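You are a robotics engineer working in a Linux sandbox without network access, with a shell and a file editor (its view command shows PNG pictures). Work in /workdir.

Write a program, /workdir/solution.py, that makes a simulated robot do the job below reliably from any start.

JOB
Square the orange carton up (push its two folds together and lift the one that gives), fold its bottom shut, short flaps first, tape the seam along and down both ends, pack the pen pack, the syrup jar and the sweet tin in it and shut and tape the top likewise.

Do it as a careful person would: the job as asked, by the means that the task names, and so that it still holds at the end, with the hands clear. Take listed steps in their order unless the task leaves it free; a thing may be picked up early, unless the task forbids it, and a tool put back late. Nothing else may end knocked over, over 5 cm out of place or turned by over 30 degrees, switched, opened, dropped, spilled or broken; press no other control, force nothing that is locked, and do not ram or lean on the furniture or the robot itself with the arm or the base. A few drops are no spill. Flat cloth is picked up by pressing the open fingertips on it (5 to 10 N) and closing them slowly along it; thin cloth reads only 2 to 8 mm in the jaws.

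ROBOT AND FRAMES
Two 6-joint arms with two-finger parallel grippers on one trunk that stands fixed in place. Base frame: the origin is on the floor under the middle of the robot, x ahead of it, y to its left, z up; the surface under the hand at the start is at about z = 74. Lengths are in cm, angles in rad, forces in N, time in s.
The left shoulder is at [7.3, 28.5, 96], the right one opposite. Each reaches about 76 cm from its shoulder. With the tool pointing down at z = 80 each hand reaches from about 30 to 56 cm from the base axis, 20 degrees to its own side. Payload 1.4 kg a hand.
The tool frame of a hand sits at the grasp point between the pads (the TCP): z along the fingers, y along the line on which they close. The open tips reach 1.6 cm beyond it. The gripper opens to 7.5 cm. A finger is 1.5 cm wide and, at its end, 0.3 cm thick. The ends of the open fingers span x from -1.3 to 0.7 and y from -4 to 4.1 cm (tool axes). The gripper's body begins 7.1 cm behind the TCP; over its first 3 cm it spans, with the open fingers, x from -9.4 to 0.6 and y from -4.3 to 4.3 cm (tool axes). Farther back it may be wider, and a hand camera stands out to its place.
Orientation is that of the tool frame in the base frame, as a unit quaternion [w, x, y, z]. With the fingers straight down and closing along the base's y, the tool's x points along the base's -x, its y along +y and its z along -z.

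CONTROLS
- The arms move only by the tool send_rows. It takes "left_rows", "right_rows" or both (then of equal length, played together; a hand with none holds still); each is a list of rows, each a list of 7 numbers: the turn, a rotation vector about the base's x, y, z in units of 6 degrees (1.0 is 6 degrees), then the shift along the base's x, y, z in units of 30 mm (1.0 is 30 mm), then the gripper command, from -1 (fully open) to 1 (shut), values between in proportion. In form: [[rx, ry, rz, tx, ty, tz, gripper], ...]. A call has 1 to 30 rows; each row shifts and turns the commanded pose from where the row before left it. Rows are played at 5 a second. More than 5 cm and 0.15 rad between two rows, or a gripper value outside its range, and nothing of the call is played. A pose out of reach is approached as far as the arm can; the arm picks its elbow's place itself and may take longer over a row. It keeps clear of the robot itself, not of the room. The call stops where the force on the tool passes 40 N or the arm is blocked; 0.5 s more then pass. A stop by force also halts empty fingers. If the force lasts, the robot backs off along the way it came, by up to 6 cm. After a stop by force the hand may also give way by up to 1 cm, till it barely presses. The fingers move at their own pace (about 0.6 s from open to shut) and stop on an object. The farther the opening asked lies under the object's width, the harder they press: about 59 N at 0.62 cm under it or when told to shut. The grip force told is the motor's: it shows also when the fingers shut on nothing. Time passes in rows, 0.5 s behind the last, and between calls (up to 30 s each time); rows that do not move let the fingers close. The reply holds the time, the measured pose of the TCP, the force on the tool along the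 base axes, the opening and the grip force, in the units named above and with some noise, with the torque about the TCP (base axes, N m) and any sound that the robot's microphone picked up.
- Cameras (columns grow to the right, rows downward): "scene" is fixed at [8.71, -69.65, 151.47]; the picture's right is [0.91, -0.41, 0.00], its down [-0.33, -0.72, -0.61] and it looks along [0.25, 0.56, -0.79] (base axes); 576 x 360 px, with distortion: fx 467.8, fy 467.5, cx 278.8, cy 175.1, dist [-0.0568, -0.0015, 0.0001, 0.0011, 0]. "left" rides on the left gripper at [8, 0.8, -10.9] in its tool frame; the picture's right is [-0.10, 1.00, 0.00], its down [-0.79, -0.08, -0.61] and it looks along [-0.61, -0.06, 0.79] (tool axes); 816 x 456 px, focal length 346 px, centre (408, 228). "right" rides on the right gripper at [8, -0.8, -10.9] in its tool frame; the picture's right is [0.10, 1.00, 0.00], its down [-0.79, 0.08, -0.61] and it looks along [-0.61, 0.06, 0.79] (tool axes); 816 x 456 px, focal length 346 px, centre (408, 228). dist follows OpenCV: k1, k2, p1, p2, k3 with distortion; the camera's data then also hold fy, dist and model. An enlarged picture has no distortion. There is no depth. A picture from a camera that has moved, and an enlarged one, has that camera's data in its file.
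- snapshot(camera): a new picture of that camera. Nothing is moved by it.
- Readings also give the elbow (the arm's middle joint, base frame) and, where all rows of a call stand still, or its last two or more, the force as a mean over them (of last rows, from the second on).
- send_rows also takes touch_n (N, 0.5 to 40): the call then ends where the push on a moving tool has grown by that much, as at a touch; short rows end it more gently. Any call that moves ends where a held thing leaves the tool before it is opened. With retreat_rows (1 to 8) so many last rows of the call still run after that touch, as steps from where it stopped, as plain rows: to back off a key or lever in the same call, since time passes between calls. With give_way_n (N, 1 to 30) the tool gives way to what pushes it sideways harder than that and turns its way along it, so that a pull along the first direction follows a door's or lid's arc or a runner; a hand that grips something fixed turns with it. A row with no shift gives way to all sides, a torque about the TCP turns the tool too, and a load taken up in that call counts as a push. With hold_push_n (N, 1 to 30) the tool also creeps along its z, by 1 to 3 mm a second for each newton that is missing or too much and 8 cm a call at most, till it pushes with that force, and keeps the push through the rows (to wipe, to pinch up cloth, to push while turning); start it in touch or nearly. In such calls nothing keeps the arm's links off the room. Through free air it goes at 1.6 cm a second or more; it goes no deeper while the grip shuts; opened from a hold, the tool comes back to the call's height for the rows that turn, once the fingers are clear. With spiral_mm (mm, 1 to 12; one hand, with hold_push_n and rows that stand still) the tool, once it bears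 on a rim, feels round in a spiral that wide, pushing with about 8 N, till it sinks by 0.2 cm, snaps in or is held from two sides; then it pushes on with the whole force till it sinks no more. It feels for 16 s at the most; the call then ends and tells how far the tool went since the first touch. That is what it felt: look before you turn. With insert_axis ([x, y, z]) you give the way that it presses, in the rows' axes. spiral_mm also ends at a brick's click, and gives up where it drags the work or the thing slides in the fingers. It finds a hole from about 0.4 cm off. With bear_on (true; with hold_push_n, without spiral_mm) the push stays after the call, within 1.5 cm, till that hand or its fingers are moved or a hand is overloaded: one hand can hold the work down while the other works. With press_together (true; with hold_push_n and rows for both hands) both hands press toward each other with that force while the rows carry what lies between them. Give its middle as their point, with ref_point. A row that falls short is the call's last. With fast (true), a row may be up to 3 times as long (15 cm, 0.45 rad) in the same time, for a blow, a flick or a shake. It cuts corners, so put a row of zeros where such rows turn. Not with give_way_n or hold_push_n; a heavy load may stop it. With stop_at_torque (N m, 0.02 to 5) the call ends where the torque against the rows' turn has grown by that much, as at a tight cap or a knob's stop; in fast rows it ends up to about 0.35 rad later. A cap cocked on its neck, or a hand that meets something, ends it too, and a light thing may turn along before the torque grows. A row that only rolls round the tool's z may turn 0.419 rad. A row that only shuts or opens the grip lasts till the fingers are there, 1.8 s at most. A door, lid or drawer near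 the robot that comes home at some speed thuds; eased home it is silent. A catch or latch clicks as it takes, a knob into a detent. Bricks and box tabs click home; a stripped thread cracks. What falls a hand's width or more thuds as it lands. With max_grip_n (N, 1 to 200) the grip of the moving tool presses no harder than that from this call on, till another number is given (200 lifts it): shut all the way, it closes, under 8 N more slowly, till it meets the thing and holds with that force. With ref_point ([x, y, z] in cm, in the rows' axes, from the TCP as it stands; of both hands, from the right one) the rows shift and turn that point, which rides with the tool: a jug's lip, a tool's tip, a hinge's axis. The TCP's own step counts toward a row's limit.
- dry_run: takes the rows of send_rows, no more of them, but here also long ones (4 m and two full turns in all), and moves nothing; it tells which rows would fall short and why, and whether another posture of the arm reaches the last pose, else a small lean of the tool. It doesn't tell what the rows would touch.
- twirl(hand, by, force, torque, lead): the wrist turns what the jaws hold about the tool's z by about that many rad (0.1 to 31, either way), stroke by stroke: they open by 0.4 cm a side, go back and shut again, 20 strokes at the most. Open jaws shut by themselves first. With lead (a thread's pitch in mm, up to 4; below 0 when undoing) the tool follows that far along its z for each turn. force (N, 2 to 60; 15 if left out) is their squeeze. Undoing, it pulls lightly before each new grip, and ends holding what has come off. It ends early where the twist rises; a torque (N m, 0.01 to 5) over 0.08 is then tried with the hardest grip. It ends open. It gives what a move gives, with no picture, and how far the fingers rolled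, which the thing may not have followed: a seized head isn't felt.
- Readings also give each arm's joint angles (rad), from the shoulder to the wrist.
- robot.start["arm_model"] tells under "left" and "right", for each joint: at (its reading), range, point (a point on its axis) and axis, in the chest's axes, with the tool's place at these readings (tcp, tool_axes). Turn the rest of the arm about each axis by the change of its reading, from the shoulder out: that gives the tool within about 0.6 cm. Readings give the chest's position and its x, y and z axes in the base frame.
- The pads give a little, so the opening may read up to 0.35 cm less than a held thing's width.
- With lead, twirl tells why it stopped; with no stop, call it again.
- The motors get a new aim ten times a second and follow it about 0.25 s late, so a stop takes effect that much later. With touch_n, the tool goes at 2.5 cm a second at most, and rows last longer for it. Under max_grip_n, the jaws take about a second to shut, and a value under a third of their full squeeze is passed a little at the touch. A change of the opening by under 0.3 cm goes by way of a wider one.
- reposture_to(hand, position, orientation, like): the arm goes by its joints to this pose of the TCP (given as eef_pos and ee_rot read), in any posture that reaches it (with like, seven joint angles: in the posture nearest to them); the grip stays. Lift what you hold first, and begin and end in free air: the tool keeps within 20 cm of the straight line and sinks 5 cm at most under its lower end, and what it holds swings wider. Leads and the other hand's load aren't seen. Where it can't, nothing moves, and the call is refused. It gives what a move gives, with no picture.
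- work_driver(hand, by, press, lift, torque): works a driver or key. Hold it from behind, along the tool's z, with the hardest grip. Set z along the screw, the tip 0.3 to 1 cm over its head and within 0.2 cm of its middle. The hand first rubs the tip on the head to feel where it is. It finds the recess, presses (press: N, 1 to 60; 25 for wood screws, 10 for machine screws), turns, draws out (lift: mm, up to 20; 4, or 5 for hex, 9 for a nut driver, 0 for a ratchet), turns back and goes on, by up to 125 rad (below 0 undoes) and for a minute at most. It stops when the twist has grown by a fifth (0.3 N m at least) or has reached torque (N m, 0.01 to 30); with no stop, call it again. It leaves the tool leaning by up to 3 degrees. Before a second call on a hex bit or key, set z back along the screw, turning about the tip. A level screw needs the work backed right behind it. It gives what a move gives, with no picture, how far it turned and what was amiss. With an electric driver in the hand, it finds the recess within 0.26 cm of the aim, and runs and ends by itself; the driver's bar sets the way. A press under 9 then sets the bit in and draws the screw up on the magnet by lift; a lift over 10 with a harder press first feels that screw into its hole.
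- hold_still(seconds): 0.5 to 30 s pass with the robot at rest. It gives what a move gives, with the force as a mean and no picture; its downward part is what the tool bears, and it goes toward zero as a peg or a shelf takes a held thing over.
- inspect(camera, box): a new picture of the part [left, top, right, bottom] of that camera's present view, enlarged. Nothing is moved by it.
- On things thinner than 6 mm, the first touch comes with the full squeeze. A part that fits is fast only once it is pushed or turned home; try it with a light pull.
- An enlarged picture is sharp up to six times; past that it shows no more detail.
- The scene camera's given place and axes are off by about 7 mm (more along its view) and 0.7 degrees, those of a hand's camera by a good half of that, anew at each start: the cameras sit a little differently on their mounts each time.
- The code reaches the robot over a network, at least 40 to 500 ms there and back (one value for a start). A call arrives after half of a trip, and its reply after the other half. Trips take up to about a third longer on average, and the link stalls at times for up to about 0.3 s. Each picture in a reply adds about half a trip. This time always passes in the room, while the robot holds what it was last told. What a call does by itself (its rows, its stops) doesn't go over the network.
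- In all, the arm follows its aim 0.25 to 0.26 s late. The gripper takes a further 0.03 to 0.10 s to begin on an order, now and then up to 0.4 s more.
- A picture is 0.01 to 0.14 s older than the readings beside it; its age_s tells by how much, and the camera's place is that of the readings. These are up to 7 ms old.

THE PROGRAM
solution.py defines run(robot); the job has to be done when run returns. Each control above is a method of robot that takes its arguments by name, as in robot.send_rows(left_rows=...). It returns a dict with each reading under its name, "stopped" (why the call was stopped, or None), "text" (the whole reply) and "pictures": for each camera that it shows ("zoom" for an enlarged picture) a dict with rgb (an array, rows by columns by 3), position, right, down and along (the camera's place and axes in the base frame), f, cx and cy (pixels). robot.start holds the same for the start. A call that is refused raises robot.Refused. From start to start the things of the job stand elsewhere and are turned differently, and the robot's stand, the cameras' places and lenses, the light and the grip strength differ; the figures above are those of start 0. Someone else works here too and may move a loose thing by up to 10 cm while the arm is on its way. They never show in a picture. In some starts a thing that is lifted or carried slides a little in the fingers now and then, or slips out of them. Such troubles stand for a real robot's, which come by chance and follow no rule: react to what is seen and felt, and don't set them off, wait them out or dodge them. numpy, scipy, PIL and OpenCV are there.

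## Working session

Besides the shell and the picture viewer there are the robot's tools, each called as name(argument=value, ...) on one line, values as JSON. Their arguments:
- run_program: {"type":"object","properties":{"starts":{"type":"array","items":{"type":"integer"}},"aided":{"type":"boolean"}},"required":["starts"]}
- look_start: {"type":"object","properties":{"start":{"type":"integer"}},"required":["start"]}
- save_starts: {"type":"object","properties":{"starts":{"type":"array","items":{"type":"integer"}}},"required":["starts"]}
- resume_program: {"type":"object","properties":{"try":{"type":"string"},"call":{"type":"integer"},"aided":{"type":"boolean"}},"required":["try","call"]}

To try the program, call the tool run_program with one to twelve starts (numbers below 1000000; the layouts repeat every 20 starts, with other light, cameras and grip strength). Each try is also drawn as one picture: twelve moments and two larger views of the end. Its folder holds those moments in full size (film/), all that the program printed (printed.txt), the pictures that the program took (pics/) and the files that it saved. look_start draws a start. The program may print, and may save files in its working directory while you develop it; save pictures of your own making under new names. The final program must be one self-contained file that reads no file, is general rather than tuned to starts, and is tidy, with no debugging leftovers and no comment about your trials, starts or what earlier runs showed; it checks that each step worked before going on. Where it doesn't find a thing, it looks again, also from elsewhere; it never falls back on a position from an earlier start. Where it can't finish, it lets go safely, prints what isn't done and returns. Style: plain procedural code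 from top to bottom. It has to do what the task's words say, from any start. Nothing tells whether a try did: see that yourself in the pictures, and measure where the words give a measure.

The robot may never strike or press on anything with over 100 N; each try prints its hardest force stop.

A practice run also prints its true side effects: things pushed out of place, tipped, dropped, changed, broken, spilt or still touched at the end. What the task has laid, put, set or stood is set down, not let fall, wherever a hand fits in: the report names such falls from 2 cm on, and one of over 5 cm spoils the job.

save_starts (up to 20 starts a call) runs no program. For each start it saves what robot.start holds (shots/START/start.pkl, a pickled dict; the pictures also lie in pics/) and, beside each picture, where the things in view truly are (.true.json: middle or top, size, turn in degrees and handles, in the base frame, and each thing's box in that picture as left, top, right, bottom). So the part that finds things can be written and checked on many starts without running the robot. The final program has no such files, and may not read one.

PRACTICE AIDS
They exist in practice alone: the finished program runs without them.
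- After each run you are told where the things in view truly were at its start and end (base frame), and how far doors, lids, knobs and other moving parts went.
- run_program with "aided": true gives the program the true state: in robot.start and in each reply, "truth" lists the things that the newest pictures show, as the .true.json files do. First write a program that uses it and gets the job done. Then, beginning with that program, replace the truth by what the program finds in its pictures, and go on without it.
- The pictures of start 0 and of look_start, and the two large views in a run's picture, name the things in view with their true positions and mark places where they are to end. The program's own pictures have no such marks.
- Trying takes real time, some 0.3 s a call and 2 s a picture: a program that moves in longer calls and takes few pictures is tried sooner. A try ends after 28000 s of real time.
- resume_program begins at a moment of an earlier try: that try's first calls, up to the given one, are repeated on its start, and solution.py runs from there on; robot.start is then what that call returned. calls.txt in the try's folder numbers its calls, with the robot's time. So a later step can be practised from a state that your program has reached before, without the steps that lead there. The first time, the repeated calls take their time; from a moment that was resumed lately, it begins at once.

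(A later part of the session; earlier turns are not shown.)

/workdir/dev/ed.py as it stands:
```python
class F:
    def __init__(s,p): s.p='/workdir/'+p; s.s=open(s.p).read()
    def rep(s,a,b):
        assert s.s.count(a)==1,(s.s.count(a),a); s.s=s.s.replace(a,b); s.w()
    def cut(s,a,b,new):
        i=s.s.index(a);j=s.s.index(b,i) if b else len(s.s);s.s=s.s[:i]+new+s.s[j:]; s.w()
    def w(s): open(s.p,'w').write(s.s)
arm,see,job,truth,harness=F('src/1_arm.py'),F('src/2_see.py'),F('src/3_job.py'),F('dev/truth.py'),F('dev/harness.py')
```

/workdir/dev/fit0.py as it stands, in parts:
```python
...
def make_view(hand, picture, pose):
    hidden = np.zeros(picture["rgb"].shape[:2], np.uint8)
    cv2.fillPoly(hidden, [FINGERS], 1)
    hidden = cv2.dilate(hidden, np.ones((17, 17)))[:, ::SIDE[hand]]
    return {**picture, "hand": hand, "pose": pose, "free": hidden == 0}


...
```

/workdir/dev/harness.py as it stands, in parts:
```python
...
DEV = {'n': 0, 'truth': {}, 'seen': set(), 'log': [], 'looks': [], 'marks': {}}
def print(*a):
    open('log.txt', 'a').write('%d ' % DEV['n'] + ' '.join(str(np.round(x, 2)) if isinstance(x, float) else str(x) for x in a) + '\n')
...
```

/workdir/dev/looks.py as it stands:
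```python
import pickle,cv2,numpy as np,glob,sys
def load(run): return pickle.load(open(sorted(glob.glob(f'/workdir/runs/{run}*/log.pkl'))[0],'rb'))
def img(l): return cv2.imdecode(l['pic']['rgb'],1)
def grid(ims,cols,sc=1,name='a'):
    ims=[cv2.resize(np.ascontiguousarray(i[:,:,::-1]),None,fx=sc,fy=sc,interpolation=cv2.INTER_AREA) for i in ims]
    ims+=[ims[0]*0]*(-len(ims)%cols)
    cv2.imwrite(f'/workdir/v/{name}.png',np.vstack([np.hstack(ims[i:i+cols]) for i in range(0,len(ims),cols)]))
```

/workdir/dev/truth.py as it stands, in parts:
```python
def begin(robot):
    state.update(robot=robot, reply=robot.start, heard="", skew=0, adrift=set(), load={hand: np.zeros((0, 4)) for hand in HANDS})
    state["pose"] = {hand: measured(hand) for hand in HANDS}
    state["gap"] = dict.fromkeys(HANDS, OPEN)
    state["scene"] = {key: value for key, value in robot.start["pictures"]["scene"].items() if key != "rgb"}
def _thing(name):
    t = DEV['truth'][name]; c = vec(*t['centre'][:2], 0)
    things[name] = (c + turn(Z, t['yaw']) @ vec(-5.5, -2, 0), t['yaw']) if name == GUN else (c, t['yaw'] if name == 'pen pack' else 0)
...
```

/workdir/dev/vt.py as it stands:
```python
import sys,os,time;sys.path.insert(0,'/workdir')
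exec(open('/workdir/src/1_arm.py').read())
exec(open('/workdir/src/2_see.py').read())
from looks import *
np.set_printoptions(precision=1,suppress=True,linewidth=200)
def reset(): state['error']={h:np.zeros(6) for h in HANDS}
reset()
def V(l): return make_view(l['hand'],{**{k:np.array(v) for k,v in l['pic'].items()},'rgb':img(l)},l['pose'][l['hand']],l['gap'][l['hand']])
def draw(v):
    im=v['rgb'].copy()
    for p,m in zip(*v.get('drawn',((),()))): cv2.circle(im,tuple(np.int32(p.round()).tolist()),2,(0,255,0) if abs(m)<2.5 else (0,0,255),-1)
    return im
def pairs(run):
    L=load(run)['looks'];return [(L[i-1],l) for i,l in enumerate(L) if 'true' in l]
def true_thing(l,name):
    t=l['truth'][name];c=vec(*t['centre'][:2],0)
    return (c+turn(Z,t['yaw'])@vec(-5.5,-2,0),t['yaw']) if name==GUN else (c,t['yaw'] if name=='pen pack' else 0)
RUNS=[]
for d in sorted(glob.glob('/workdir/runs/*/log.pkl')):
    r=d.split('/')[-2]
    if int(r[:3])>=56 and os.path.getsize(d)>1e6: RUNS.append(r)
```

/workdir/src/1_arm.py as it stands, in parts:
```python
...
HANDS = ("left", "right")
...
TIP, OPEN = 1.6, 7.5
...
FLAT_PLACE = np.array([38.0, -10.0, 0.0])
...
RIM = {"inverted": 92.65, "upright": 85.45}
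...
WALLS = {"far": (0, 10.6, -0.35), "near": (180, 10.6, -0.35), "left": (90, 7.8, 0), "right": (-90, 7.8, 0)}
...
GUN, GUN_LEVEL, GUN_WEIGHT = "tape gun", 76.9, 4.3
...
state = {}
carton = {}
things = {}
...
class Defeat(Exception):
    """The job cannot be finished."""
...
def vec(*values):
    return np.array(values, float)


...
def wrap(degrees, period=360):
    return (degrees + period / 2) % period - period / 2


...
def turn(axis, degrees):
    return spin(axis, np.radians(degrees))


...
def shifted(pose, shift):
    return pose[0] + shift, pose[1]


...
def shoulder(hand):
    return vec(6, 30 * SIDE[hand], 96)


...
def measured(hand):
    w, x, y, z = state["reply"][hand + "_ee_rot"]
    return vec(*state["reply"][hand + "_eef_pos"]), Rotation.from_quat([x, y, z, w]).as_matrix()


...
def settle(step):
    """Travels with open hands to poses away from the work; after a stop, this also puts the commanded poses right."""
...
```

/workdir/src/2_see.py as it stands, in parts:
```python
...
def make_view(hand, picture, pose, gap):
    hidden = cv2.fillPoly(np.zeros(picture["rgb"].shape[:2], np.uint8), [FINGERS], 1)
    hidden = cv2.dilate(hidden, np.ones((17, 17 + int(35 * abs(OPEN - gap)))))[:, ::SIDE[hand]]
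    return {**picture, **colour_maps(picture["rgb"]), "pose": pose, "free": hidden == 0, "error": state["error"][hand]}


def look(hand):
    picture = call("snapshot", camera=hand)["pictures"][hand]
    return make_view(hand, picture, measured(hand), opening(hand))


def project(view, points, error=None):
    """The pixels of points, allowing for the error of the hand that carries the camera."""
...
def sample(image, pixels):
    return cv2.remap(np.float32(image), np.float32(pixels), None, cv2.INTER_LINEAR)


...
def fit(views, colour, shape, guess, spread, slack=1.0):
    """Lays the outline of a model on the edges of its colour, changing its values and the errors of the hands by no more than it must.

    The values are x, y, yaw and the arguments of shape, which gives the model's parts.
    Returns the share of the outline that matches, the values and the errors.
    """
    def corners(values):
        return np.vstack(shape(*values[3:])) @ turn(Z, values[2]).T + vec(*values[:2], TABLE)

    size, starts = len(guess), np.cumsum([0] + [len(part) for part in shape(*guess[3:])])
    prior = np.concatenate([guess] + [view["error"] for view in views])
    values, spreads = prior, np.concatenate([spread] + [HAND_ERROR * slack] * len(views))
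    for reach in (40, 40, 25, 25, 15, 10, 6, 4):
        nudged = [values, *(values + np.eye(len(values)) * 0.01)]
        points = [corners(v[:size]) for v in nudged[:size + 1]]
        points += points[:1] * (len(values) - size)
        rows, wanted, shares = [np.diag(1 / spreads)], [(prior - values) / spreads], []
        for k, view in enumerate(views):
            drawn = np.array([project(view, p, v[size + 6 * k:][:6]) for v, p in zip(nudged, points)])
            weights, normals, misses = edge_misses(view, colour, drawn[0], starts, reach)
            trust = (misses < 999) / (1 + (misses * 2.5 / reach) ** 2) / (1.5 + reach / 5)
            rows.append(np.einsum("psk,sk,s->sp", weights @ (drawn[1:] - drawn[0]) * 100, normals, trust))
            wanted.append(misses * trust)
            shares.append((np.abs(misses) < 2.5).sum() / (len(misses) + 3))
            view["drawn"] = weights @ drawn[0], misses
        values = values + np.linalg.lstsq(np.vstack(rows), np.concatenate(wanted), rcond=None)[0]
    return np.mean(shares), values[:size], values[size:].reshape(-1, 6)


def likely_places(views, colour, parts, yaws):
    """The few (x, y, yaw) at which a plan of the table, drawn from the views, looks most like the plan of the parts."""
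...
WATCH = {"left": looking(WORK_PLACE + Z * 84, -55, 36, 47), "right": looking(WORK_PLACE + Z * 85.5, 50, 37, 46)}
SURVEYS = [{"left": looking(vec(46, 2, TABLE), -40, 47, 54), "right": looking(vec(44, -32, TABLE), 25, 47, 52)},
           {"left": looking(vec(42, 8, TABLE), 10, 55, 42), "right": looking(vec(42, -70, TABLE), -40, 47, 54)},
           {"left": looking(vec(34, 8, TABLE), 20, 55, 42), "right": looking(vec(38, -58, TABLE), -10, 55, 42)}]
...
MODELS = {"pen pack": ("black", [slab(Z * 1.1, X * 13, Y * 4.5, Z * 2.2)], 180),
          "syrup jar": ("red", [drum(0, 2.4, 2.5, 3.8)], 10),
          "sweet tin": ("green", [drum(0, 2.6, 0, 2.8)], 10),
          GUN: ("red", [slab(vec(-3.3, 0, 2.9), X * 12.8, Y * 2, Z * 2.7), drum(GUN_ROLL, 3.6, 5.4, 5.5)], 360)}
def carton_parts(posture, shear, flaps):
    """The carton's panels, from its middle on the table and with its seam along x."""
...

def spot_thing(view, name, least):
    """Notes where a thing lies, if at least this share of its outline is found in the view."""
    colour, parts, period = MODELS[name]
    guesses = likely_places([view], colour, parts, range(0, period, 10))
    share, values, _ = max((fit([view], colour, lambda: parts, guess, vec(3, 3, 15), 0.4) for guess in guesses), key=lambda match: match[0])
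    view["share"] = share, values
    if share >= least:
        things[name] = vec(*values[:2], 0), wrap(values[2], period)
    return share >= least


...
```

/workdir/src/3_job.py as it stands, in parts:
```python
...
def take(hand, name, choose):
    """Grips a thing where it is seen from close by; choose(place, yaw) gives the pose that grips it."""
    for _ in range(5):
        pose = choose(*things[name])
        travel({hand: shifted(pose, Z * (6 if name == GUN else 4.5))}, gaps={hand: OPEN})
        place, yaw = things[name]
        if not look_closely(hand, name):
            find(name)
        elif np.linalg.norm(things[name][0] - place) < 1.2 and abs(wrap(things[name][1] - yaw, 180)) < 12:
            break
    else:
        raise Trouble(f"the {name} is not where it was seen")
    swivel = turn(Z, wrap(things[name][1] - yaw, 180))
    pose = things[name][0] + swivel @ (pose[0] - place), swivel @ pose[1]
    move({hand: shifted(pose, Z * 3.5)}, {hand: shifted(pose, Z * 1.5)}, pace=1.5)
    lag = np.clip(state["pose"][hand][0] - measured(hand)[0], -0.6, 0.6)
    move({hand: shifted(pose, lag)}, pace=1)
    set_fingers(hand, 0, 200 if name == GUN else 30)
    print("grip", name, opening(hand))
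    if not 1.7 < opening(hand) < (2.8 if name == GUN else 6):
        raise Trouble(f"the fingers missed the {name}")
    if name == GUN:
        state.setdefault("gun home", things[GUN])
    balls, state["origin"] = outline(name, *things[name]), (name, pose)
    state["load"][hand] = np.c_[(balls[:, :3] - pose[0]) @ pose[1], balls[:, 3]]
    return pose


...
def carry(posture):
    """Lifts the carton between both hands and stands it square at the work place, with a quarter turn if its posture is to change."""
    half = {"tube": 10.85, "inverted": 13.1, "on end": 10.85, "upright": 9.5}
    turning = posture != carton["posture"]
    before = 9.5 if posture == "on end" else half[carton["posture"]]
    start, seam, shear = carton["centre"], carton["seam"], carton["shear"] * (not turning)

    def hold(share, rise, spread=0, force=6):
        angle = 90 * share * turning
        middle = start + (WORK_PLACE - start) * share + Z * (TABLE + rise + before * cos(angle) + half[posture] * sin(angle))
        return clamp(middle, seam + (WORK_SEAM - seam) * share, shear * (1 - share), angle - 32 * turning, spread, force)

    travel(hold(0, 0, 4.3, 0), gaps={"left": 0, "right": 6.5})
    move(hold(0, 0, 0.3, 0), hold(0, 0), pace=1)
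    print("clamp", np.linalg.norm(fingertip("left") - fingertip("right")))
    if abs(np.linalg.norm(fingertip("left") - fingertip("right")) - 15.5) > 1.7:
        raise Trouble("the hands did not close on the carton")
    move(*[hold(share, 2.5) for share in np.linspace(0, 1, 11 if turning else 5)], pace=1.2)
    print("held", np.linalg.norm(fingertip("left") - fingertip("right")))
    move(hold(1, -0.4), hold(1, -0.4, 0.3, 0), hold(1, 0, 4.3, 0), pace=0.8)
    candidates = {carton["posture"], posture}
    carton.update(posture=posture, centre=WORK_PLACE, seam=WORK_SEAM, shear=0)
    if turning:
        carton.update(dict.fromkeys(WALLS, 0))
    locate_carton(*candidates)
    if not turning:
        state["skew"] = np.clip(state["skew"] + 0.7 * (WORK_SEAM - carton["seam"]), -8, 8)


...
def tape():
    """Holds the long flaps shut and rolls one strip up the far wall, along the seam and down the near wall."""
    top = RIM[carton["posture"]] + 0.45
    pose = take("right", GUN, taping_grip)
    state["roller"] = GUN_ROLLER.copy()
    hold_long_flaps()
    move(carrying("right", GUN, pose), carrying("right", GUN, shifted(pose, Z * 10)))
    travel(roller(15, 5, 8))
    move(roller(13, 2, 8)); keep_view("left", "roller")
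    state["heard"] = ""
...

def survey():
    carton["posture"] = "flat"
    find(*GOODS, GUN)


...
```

View /workdir/v/a.png

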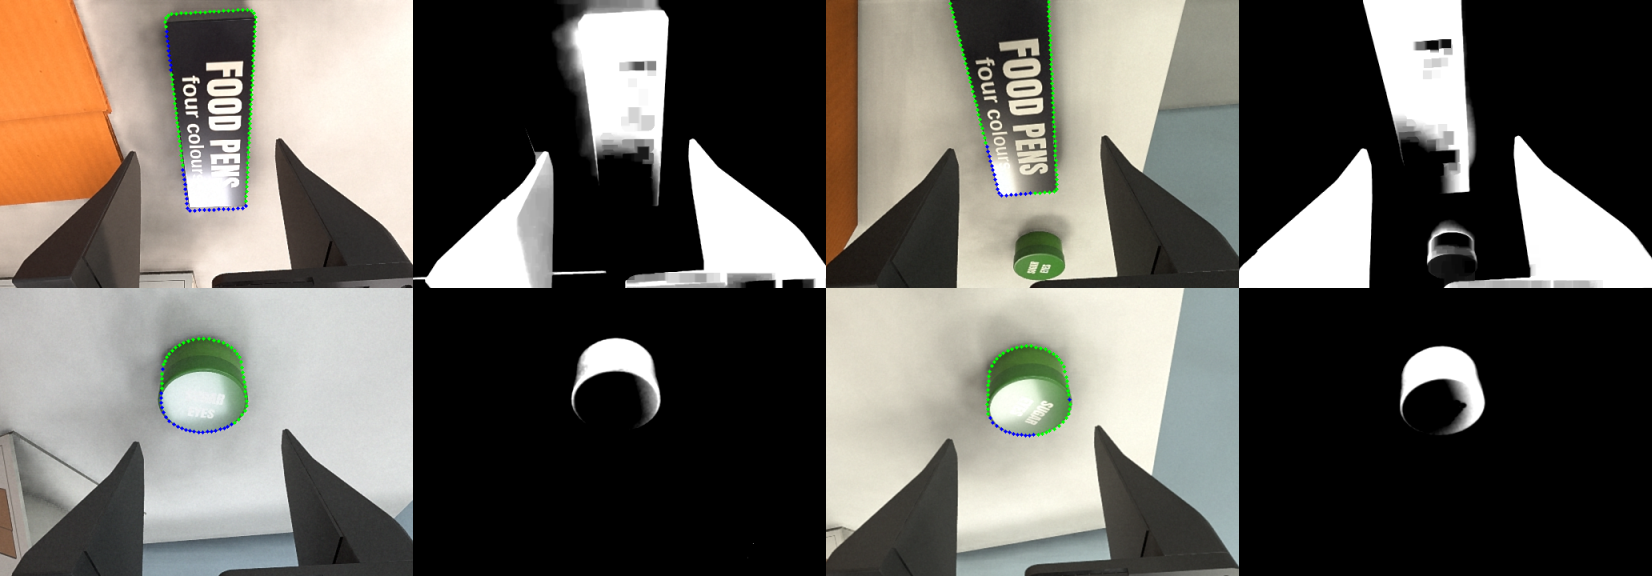

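```bash
cd /workdir && cat > /tmp/e.py <<'E'
from ed import *
see.rep('''    The values are x, y, yaw and the arguments of shape, which gives the model's parts.
    Returns the share of the outline that matches, the values and the errors.
''','''    The values are x, y, yaw and the arguments of shape, which gives the model's parts.
    Returns a score for comparing fits, the share of the visible outline that matches, the values and the errors.
''')
see.rep('rows, wanted, shares = ','rows, wanted, hits = ')
see.rep('shares.append((np.abs(misses) < 2.5).sum() / (len(misses) + 3))','hits.extend(np.abs(misses) < 2.5)')
see.rep('''    return np.mean(shares), values[:size]''','''    share = sum(hits) / (len(hits) + 3)
    return share * sum(hits) ** 0.4, share, values[:size]''')
see.rep('"pose": pose, "free"','"hand": hand, "pose": pose, "free"')
see.cut('def spot_thing',None,'''def carton_shape(posture):
    return lambda shear, left, right: carton_parts(posture, shear, {**carton, "left": left, "right": right})


def carton_values():
    return vec(*carton["centre"][:2], carton["seam"], carton["shear"], carton["left"], carton["right"])


def best_fit(views, colour, shape, guesses, spread, slack=1.0):
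    return max((fit(views, colour, shape, guess, spread, slack) for guess in guesses), key=lambda match: match[0], default=(0, 0, None, None))


def spot_carton(views, postures):
    """Notes the carton's posture, place and form, and the hands' errors, if its outline is found in the views."""
    matches = {}
    for posture in postures:
        known, shape = carton_values(), carton_shape(posture)
        places = likely_places(views, "orange", shape(0, *known[4:]), range(-80, 50, 10))
        guesses = [known] + [np.r_[place, shear, known[4:]] for place, shear in ((places[0], 12), (places[0], -5), (places[1], 0))]
        matches[posture] = best_fit(views, "orange", shape, guesses, vec(5, 5, 15, 10, 20, 20))
    posture = max(matches, key=lambda posture: matches[posture][0])
    _, share, (x, y, seam, shear, left, right), errors = matches[posture]
    DEV["share"] = " ".join(f"{p[:2]}{m[1]:.2f}" for p, m in matches.items())
    if share >= 0.65:
        carton.update(posture=posture, centre=vec(x, y, 0), seam=seam, shear=shear, left=left, right=right)
        state["error"] = dict(zip(HANDS, errors))
    return share >= 0.65


def locate_carton(*postures):
    """Finds the carton with both cameras; if postures are given, it may be in any of them."""
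    for poses in ([SURVEYS[0], WATCH] if carton["posture"] == "flat" else [WATCH, SURVEYS[0]]) * 2:
        settle(poses)
        if spot_carton([{**look(hand), "error": np.zeros(6)} for hand in HANDS], postures or [carton["posture"]]):
            return
    raise Defeat("the carton is not to be seen in a posture that can be worked on")


def aligned(view):
    """The view, with its hand's error put right by the carton if enough of that shows."""
    score, share, _, errors = fit([view], "orange", carton_shape(carton["posture"]), carton_values(), np.full(6, 0.01))
    return {**view, "error": errors[0]} if share > 0.65 and score > 3.5 else view


def spot_thing(view, name, least):
    """Notes where a thing lies, if at least this share of its outline is found in the view."""
    colour, parts, period = MODELS[name]
    guesses = [vec(*things[name][0][:2], things[name][1])] if name in things else []
    guesses += [place for place in likely_places([view], colour, parts, range(0, period, 10)) if np.hypot(*(place - shoulder(view["hand"]))[:2]) < 76]
    _, share, values, _ = best_fit([view], colour, lambda: parts, guesses, vec(3, 3, 15), 0.4)
    DEV["share"] = f"{share:.2f}"
    if share >= least:
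        things[name] = vec(*values[:2], 0), wrap(values[2], period)
    return share >= least


def look_closely(hand, name):
    return spot_thing(look(hand), name, 0.5)


def find(*names):
    """Looks for loose things from one place after another: the right hand for the gun, the left hand for the goods."""
    missing = {name: HANDS[name == GUN] for name in names}
    for least, poses in itertools.product((0.75, 0.6), SURVEYS):
        settle({hand: poses[hand] for hand in missing.values()})
        views = {hand: aligned(look(hand)) for hand in HANDS if hand in missing.values()}
        missing = {name: hand for name, hand in missing.items() if not spot_thing(views[hand], name, least)}
        if not missing:
            return
    raise Defeat(f"the {' and the '.join(missing)} cannot be found")


''')
job.rep('''def survey():
    carton["posture"] = "flat"
    find''','''def survey():
    locate_carton()
    find''')
job.rep('''shifted(pose, Z * (6 if name == GUN else 4.5))''','shifted(pose, Z * 6.5)')
job.rep('''    if turning:
        carton.update(dict.fromkeys(WALLS, 0))''','''    if turning and posture == "upright":
        carton.update(dict.fromkeys(WALLS, 0))''')
job.s+='''
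def begin(robot):
    state.update(robot=robot, reply=robot.start, heard="", skew=0, adrift=set(), gap=dict.fromkeys(HANDS, OPEN),
                 load=dict.fromkeys(HANDS, np.zeros((0, 4))), error=dict.fromkeys(HANDS, np.zeros(6)))
    state["pose"] = {hand: measured(hand) for hand in HANDS}
    carton.update(dict.fromkeys(WALLS, 0), posture="flat", centre=FLAT_PLACE, seam=0, shear=0)
''';job.w()
E
./py /tmp/e.py; sed -i 's/^reset()$/reset();DEV={}/' dev/vt.py; cat > dev/vthings.py <<'E'
from vt import *
from multiprocessing import Pool
def one(r):
  L=load(r)['looks'];R=[];reset()
  carton.update(dict.fromkeys(WALLS,0),centre=FLAT_PLACE,seam=0,shear=0)
  spot_carton([V(L[0]),V(L[1])],['flat'])
  for i,l in enumerate(L):
    if l['kind']!='close' and i>5: continue
    v=V(l) if i>5 else aligned(V(l))
    for n in MODELS:
      if (n==GUN)!=(l['hand']=='right') or n not in l['truth'] or l.get('name',n)!=n: continue
      things.clear()
      if i>5: things[n]=(l['things'][n][0]+(.7,-.7,0),l['things'][n][1]+3)
      ok=spot_thing(v,n,.01);s=float(DEV['share']);p=things.get(n,(0,0));pl,yaw=true_thing(l,n)
      R.append((r,i,l['kind'],n,n in l['seen'],s,np.linalg.norm(p[0]-pl),wrap(p[1]-yaw,MODELS[n][2])))
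  return R
R=sum(Pool(2).map(one,[r for r in RUNS if r[:3]=='062' or r in('068_start1',)]),[]);pickle.dump(R,open('/tmp/R.pkl','wb'))
for n in MODELS:
  for k in('close','survey'):
    A=[x for x in R if x[3]==n and x[2]==k]
    print(n,k,' '.join('%d/%.1f'%(x[5]*100,x[6])+('/%d'%x[7] if MODELS[n][2]>10 and abs(x[7])>4 else '')+('(%s#%d)'%(x[0][9:],x[1]) if x[5]>.6 and x[6]>2.5 else '') for x in sorted(A,key=lambda x:x[5])))
E
time ./py dev/vthings.py
```

```text
pen pack close 72/0.9 73/0.6 78/0.6 79/1.1 83/0.8 85/0.5 89/0.9 96/0.4 96/0.6 97/1.2
pen pack survey 0/53.8/-44 0/61.4 0/60.8/83 0/54.4/-75 55/21.7/-89 64/0.4 72/0.8 73/0.4 74/1.6 76/1.5 77/1.4 79/0.5 85/0.3 86/0.3 89/0.2 90/0.4 91/0.5 92/2.2 93/0.2 93/1.9 93/1.6
syrup jar close 89/1.0 94/0.7 95/0.4 95/0.5 95/1.1 95/0.3 95/1.0 95/0.8
syrup jar survey 0/20.5 0/20.5 0/54.6 0/61.0 22/1.2 43/1.5 56/1.2 56/1.5 77/0.6 79/0.4 80/1.5 81/0.7 84/1.0 87/0.1 87/0.4 87/1.0 87/0.8 87/0.9 87/1.9 89/0.9 93/0.4
sweet tin close 64/0.4 75/0.1 75/0.5 78/0.7 90/0.5 92/0.8 95/1.0 95/1.4 96/0.4 96/0.1
sweet tin survey 0/37.0 0/59.8 0/57.5 0/57.5 44/0.3 65/1.0 70/1.4 78/0.3 83/0.5 88/0.3 88/1.2 88/1.3 88/0.7 88/1.2 88/1.3 89/0.5 89/0.5 89/2.2 89/1.8 92/1.4 92/1.9
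tape gun close 86/0.2 87/0.2 87/0.2 88/0.3 88/0.8 88/0.7 89/0.3 90/0.2 90/0.3 90/0.3 90/0.7 90/0.7 90/0.9 92/0.9 93/6.8/179(12#29) 93/0.3 93/0.4 93/0.8 94/0.5 95/0.6 96/0.3 96/6.6/179(12#75)
tape gun survey 53/18.7/173 86/1.0 88/1.0 89/0.2 89/1.0 91/0.7 92/0.4 92/0.7 92/1.0 92/1.0 92/0.4 92/0.5 93/0.5 93/0.2 94/0.7 94/0.7 94/0.6 95/0.4 96/0.7 96/1.1
real	0m11.502s
user	0m20.663s
sys	0m0.235s
```

```bash
cd /workdir && cat > /tmp/a.py <<'E'
from vt import *
ims=[]
for r in [r for r in RUNS if r[:3]=='062']:
  L=[l for l in load(r)['looks'] if l['kind']=='roller']
  for l in L[:4:2]:
    carton.update(l['carton'],left=90,right=90);carton['shear']*=-1 if carton['posture']=='upright' else 1
    v=V(l);sc,s,_,e=fit([v],'orange',carton_shape(carton['posture']),carton_values(),np.full(6,.01));v['error']=e[0];print(r,round(sc,1),round(s,2),e[0])
    im=draw(v)
    for a in (-2.4,0,2.4):
      for z in (2,5): cv2.circle(im,tuple(np.int32(project(v,carton['centre']+turn(Z,carton['seam'])@vec(12,a,RIM[carton['posture']]+.45+z))).tolist()),2,(255,0,255),-1)
    ims.append(im[:380,110:700])
grid(ims,3,1)
E
./py /tmp/a.py
```

```text
062_start12 7.4 0.98 [-0.7 -0.5 -0.8 -0.5  0.5  0.1]
062_start12 7.0 0.95 [-0.4  0.2 -0.4 -0.6  0.5 -0.1]
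062_start19 7.4 0.98 [ 1.  -2.8 -1.8 -0.1 -0.4 -0.4]
062_start19 7.4 0.98 [ 0.9 -2.9 -2.7  0.  -0.6 -0.4]
062_start4 7.3 0.97 [-0.8  1.4 -1.5 -0.   0.2  0.3]
062_start6 6.9 0.94 [-2.8 -0.5  1.7 -0.5  0.6 -0.1]
062_start6 6.6 0.93 [-3.4 -0.1  0.9 -0.6  0.8 -0.2]
```

View /workdir/v/a.png

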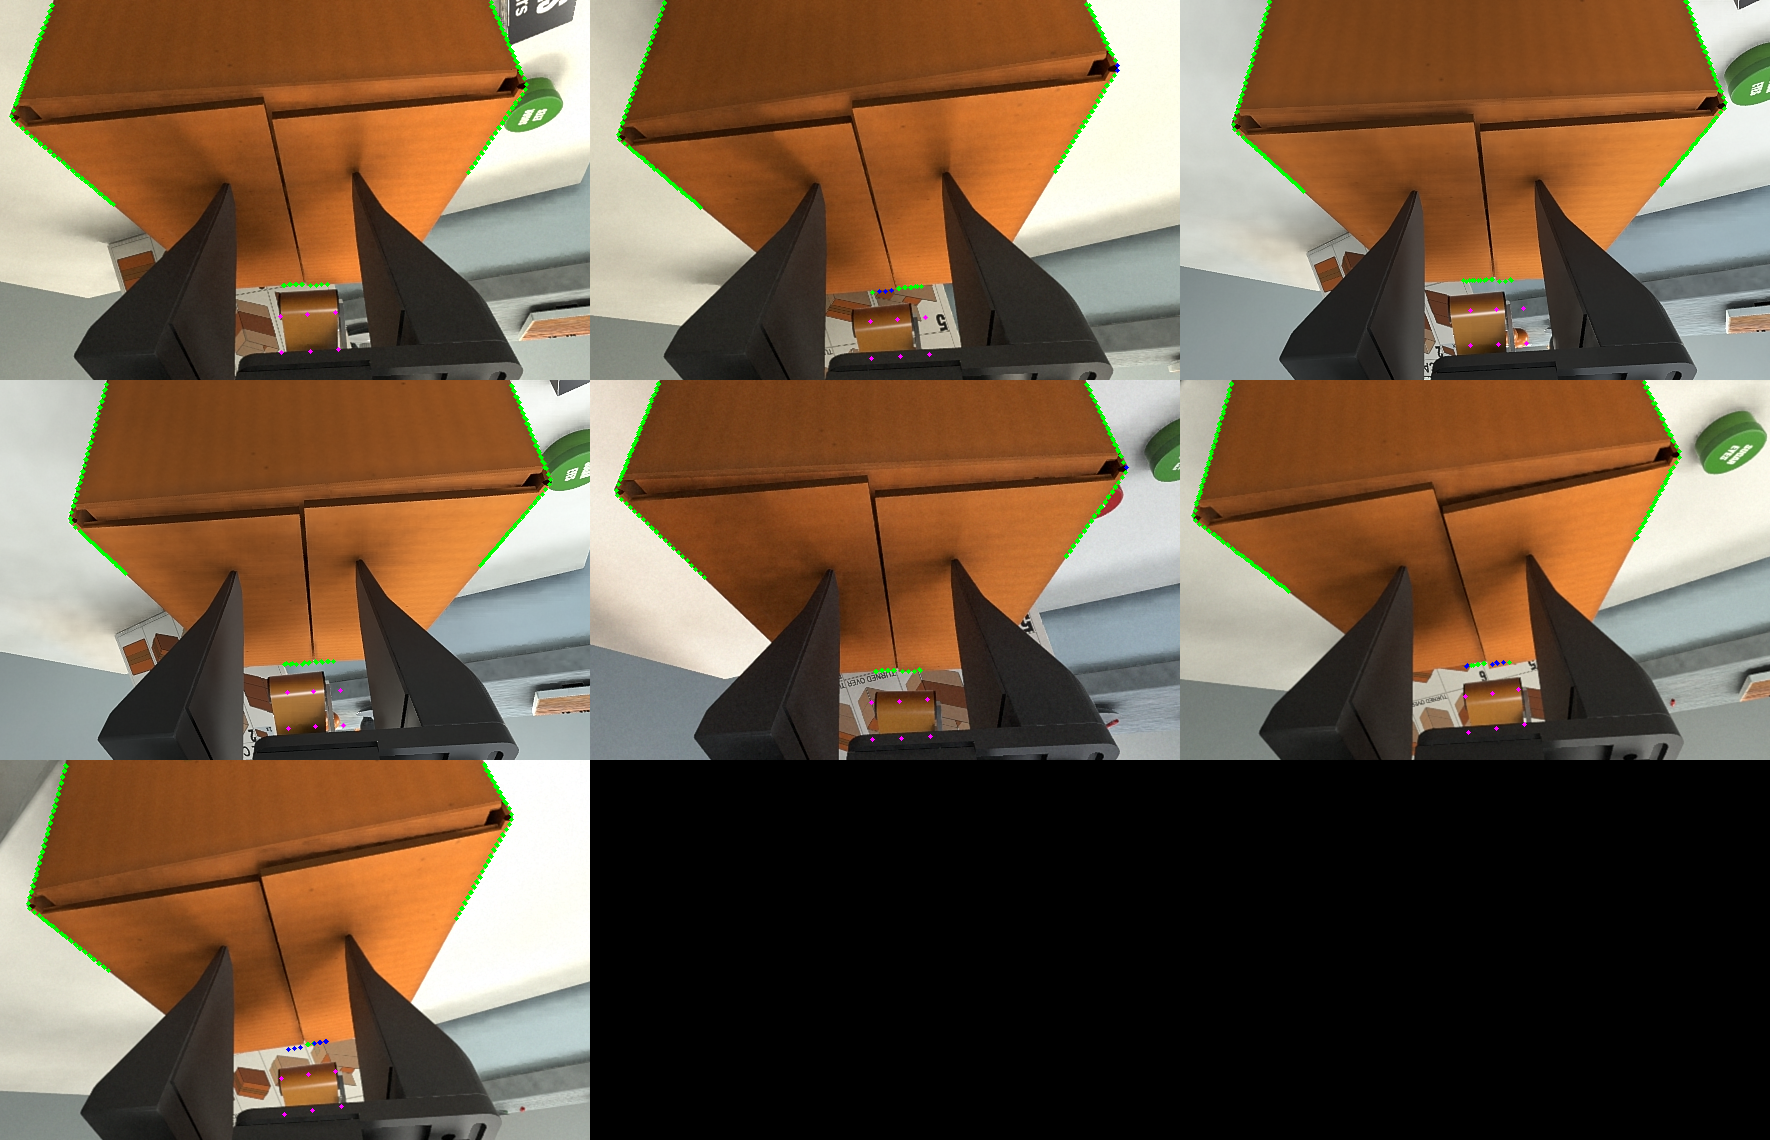

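```bash
cd /workdir && cat > /tmp/a.py <<'E'
from vt import *
for r in [r for r in RUNS if r[:3]=='062']:
  L=[l for l in load(r)['looks'] if l['kind']=='roller']
  for l in L[:4:2]:
    carton.update(l['carton'],left=90,right=90);carton['shear']*=-1 if carton['posture']=='upright' else 1
    v=aligned(V(l));hsv=cv2.cvtColor(np.float32(v['rgb']),cv2.COLOR_RGB2HSV)
    sp=lambda *p: carton['centre']+turn(Z,carton['seam'])@vec(*p)+Z*(RIM[carton['posture']]+.45)
    P=np.array([[sp(11.5,a,z) for a in np.arange(-6,6.1,1)] for z in np.arange(1.5,4.1,.5)])
    S=np.median(sample(hsv,project(v,P)),0);c=np.median(sample(hsv,project(v,np.array([[sp(x,1,0) for x in (0,3,6)]]))),1)[0]
    print(r[9:],'c%d/%d'%(c[0],c[1]*100),*['%d/%d'%(h,s*100) for h,s,_ in S])
  for a,b in pairs(r):
    t=b['true']
    if t.get('left',0)>85:
      carton.update(t);carton['shear']*=-1 if carton['posture']=='upright' else 1
      for l in (a,b):
        v=aligned(V(l));hsv=cv2.cvtColor(cv2.GaussianBlur(np.float32(v['rgb']),(0,0),1.5),cv2.COLOR_RGB2HSV)
        P=np.array([[sp(x,y,z) for x,z in ((-10.9,-4.5),(-10.9,-2),(-9,0),(-5,0),(0,0),(5,0),(9,0))] for y in (-4.5,-1,1,4.5)])
        S=sample(hsv,project(v,P));d=S[1:3].mean(0)-S[::3].mean(0);print('   tape',l['hand'][0],*['%.0f/%d'%(h,s*100) for h,s,_ in d])
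E
./py /tmp/a.py
```

```text
12 c25/76 22/66 24/50 25/54 35/28 30/70 30/73 31/73 30/71 29/67 53/7 77/8 32/30 28/39
12 c25/76 43/15 43/14 42/17 30/76 29/75 29/74 30/72 28/66 43/14 42/14 42/15 57/11 26/39
   tape l 4/-21 5/-15 4/-16 5/-16 5/-15 5/-14 6/-11
   tape r 8/-31 3/-21 4/4 6/-6 6/-4 6/-10 5/-25
   tape l 5/-24 5/-25 -0/0 5/-16 2/-4 -0/0 0/3
   tape r 0/-2 -1/10 -0/0 6/-6 3/-3 -0/0 -0/0
   tape l 4/-23 5/-25 5/-14 5/-16 5/-15 5/-14 5/-7
   tape r -3/1 -0/6 5/-9 6/-6 6/-6 5/-19 3/-39
19 c26/73 30/18 20/57 30/38 31/67 30/67 30/65 30/64 26/10 180/8 180/7 181/7 27/22 29/21
19 c26/71 39/9 20/61 23/54 31/67 31/66 31/65 30/63 27/16 182/7 185/8 180/8 29/20 33/16
4 c24/76 19/22 25/37 31/15 25/42 23/72 30/74 29/75 29/74 28/72 20/33 22/49 21/51 27/28
   tape l 6/-11 6/-7 5/-6 5/-6 6/-6 5/-7 6/9
   tape r -1/3 -0/1 4/-14 5/-9 5/-9 3/-29 -2/-53
6 c25/75 33/29 37/27 41/12 30/32 30/73 30/72 30/71 29/70 29/67 23/33 20/57 25/31 27/30
6 c25/75 25/60 23/65 24/64 41/16 29/72 29/71 28/70 28/68 27/68 31/34 46/10 27/31 29/31
   tape l 6/-11 6/-7 6/-6 6/-6 6/-7 6/-8 6/-1
   tape r -2/1 -5/-39 5/-12 6/-6 6/-4 6/-13 -6/-45
   tape l 6/-14 6/-12 6/-7 6/-8 6/-6 6/-7 6/-3
   tape r -2/5 0/0 4/-18 6/-9 6/-6 5/-13 4/-33
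```

```bash
cd /workdir && for d in runs/062*; do grep -E "far wall|top|near|off" $d/log.txt | grep -v -E "fold|Try|EXC" | sed 's/^[0-9]* //; s/  */ /g' | tr '\n' '|' | sed 's/far wall/\nfar/g'; done | cut -c1-260
```

```text
far [11.8 0.1 -5.5]|top [8.9 0. 1.1] 3|top end [-9.3 0.4 1.3] 9|near [-11.7 0. -1.4] 10|near end [-11.7 0.3 -5.6] 11|off 11|
far [12.1 0.2 -5.2]|top [ 8.7 -0.6 0.5] 2|top end [-9.7 -0.2 0.6] 4|near [-11.4 -0.2 -1.6] 5|near end [-11.5 0.1 -5.8] 6|off 6|
far [12. 0.4 -5.4]|top [ 8.8 -0.3 0.7] 3|top end [-9.5 0.4 0.9] 9|near [-11.5 0. -1.6] 10|near end [-11.5 0.2 -6.2] 12|off 12|
far [11.5 -0.3 -5.8]|top [ 9.2 -0.3 0.9] 0|top end [-9.3 -0.4 0.9] 0|near [-10.6 -0.5 -1.1] 0|near end [-10.8 -0.5 -5.5] 0|off 0|
far [11.6 -0.3 -5.7]|top [ 9.2 -0.4 0.9] 0|top end [-9.3 -0.4 0.9] 0|near [-10.9 -0.6 -0.9] 0|near end [-11. -0.6 -5.3] 0|off 0|
far [11.5 -0.3 -5.5]|top [ 9.2 -0.6 0.8] 0|top end [-8.9 -0.6 0.8] 0|near [-10.9 -0.5 -1.2] 0|near end [-10.9 -0.4 -5.6] 0|off 0|
far [11.5 -0.3 -5.6]|top [ 9.7 -0.6 0.8] 0|top end [-8.7 -0.8 0.7] 0|near [-10.2 -0.8 -0.9] 0|near end [-10.3 -0.6 -5.3] 0|off 0|
far [12. 0.2 -5.2]|top [ 8.8 -0.6 0.5] 3|top end [-9.3 -0.4 1. ] 9|near [-11.2 -0.4 -1.1] 10|near end [-11.3 -0.2 -5.3] 11|off 11| ! ['crease', 'move', 'move', 'play'] {'stopped': 'stopped in row 16 (right hand): the held thing left the tool; the commanded pos
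far [11.5 -0.1 -5.7]|top [ 8.6 -0.8 0.6] 3|top end [-9.4 -0.8 0.7] 9|near [-10.9 -0.5 -0.9] 10|near end [-11. -0.2 -5.3] 11|off 11|
far [11.5 -0.2 -5.3]|top [ 8.5 -1.3 0.2] 3|top end [-9.6 -1.1 0.4] 9|near [-10.9 -0.8 -1.1] 10|near end [-10.9 -0.5 -5.4] 11|off 11|
```

```bash
cd /workdir && cat > /tmp/a.py <<'E'
from vt import *
for r in ('062_start12','062_start6'):
  L=load(r)['log'];k=[i for i,l in enumerate(L) if 'keep_view' in l['by'] and 'tape' in l['by'] and 'locate_carton' not in l['by']][0]
  print(r,*['%s'%(np.int32(np.round(vec(*l['right_ft_force'])@turn(Z,-26)))) for l in L[k-1:k+17]])
E
./py /tmp/a.py | sed 's/  */ /g'
```

```text
Traceback (most recent call last):
  File "/tmp/a.py", line 4, in <module>
    print(r,*['%s'%(np.int32(np.round(vec(*l['right_ft_force'])@turn(Z,-26)))) for l in L[k-1:k+17]])
                                           ~^^^^^^^^^^^^^^^^^^
KeyError: 'right_ft_force'
```

```bash
cd /workdir && sed -i "s/for l in L\[k-1:k+17\]\]/for l in L[k-1:k+17] if 'right_ft_force' in l]/" /tmp/a.py; echo "print(L[k].keys())" >> /tmp/a.py; ./py /tmp/a.py | sed 's/  */ /g'
```

```text
062_start12 [7 7 1] [ 6 0 -5] [ 6 -1 -7] [-1 -2 3] [2 0 3] [1 2 3] [2 1 3] [1 4 6] [ 1 -3 -3] [-7 1 -3] [-5 0 -2] [ 0 -3 -10] [-1 -2 -6] [ 0 -2 -6] [-3 1 -3] [-3 1 -2]
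062_start6 [7 5 1] [ 1 -4 -6] [ 5 -1 -6] [1 0 4] [2 2 4] [3 1 2] [2 1 3] [ 0 -2 2] [ 1 -2 -3] [-8 2 -2] [-6 0 -2] [ 0 -3 -10] [ 0 -2 -7] [-1 -3 -6] [ 0 2 -1] [-5 0 -4]
dict_keys(['n', 'control', 'by', 'stopped', 'taken', 'truth'])
```

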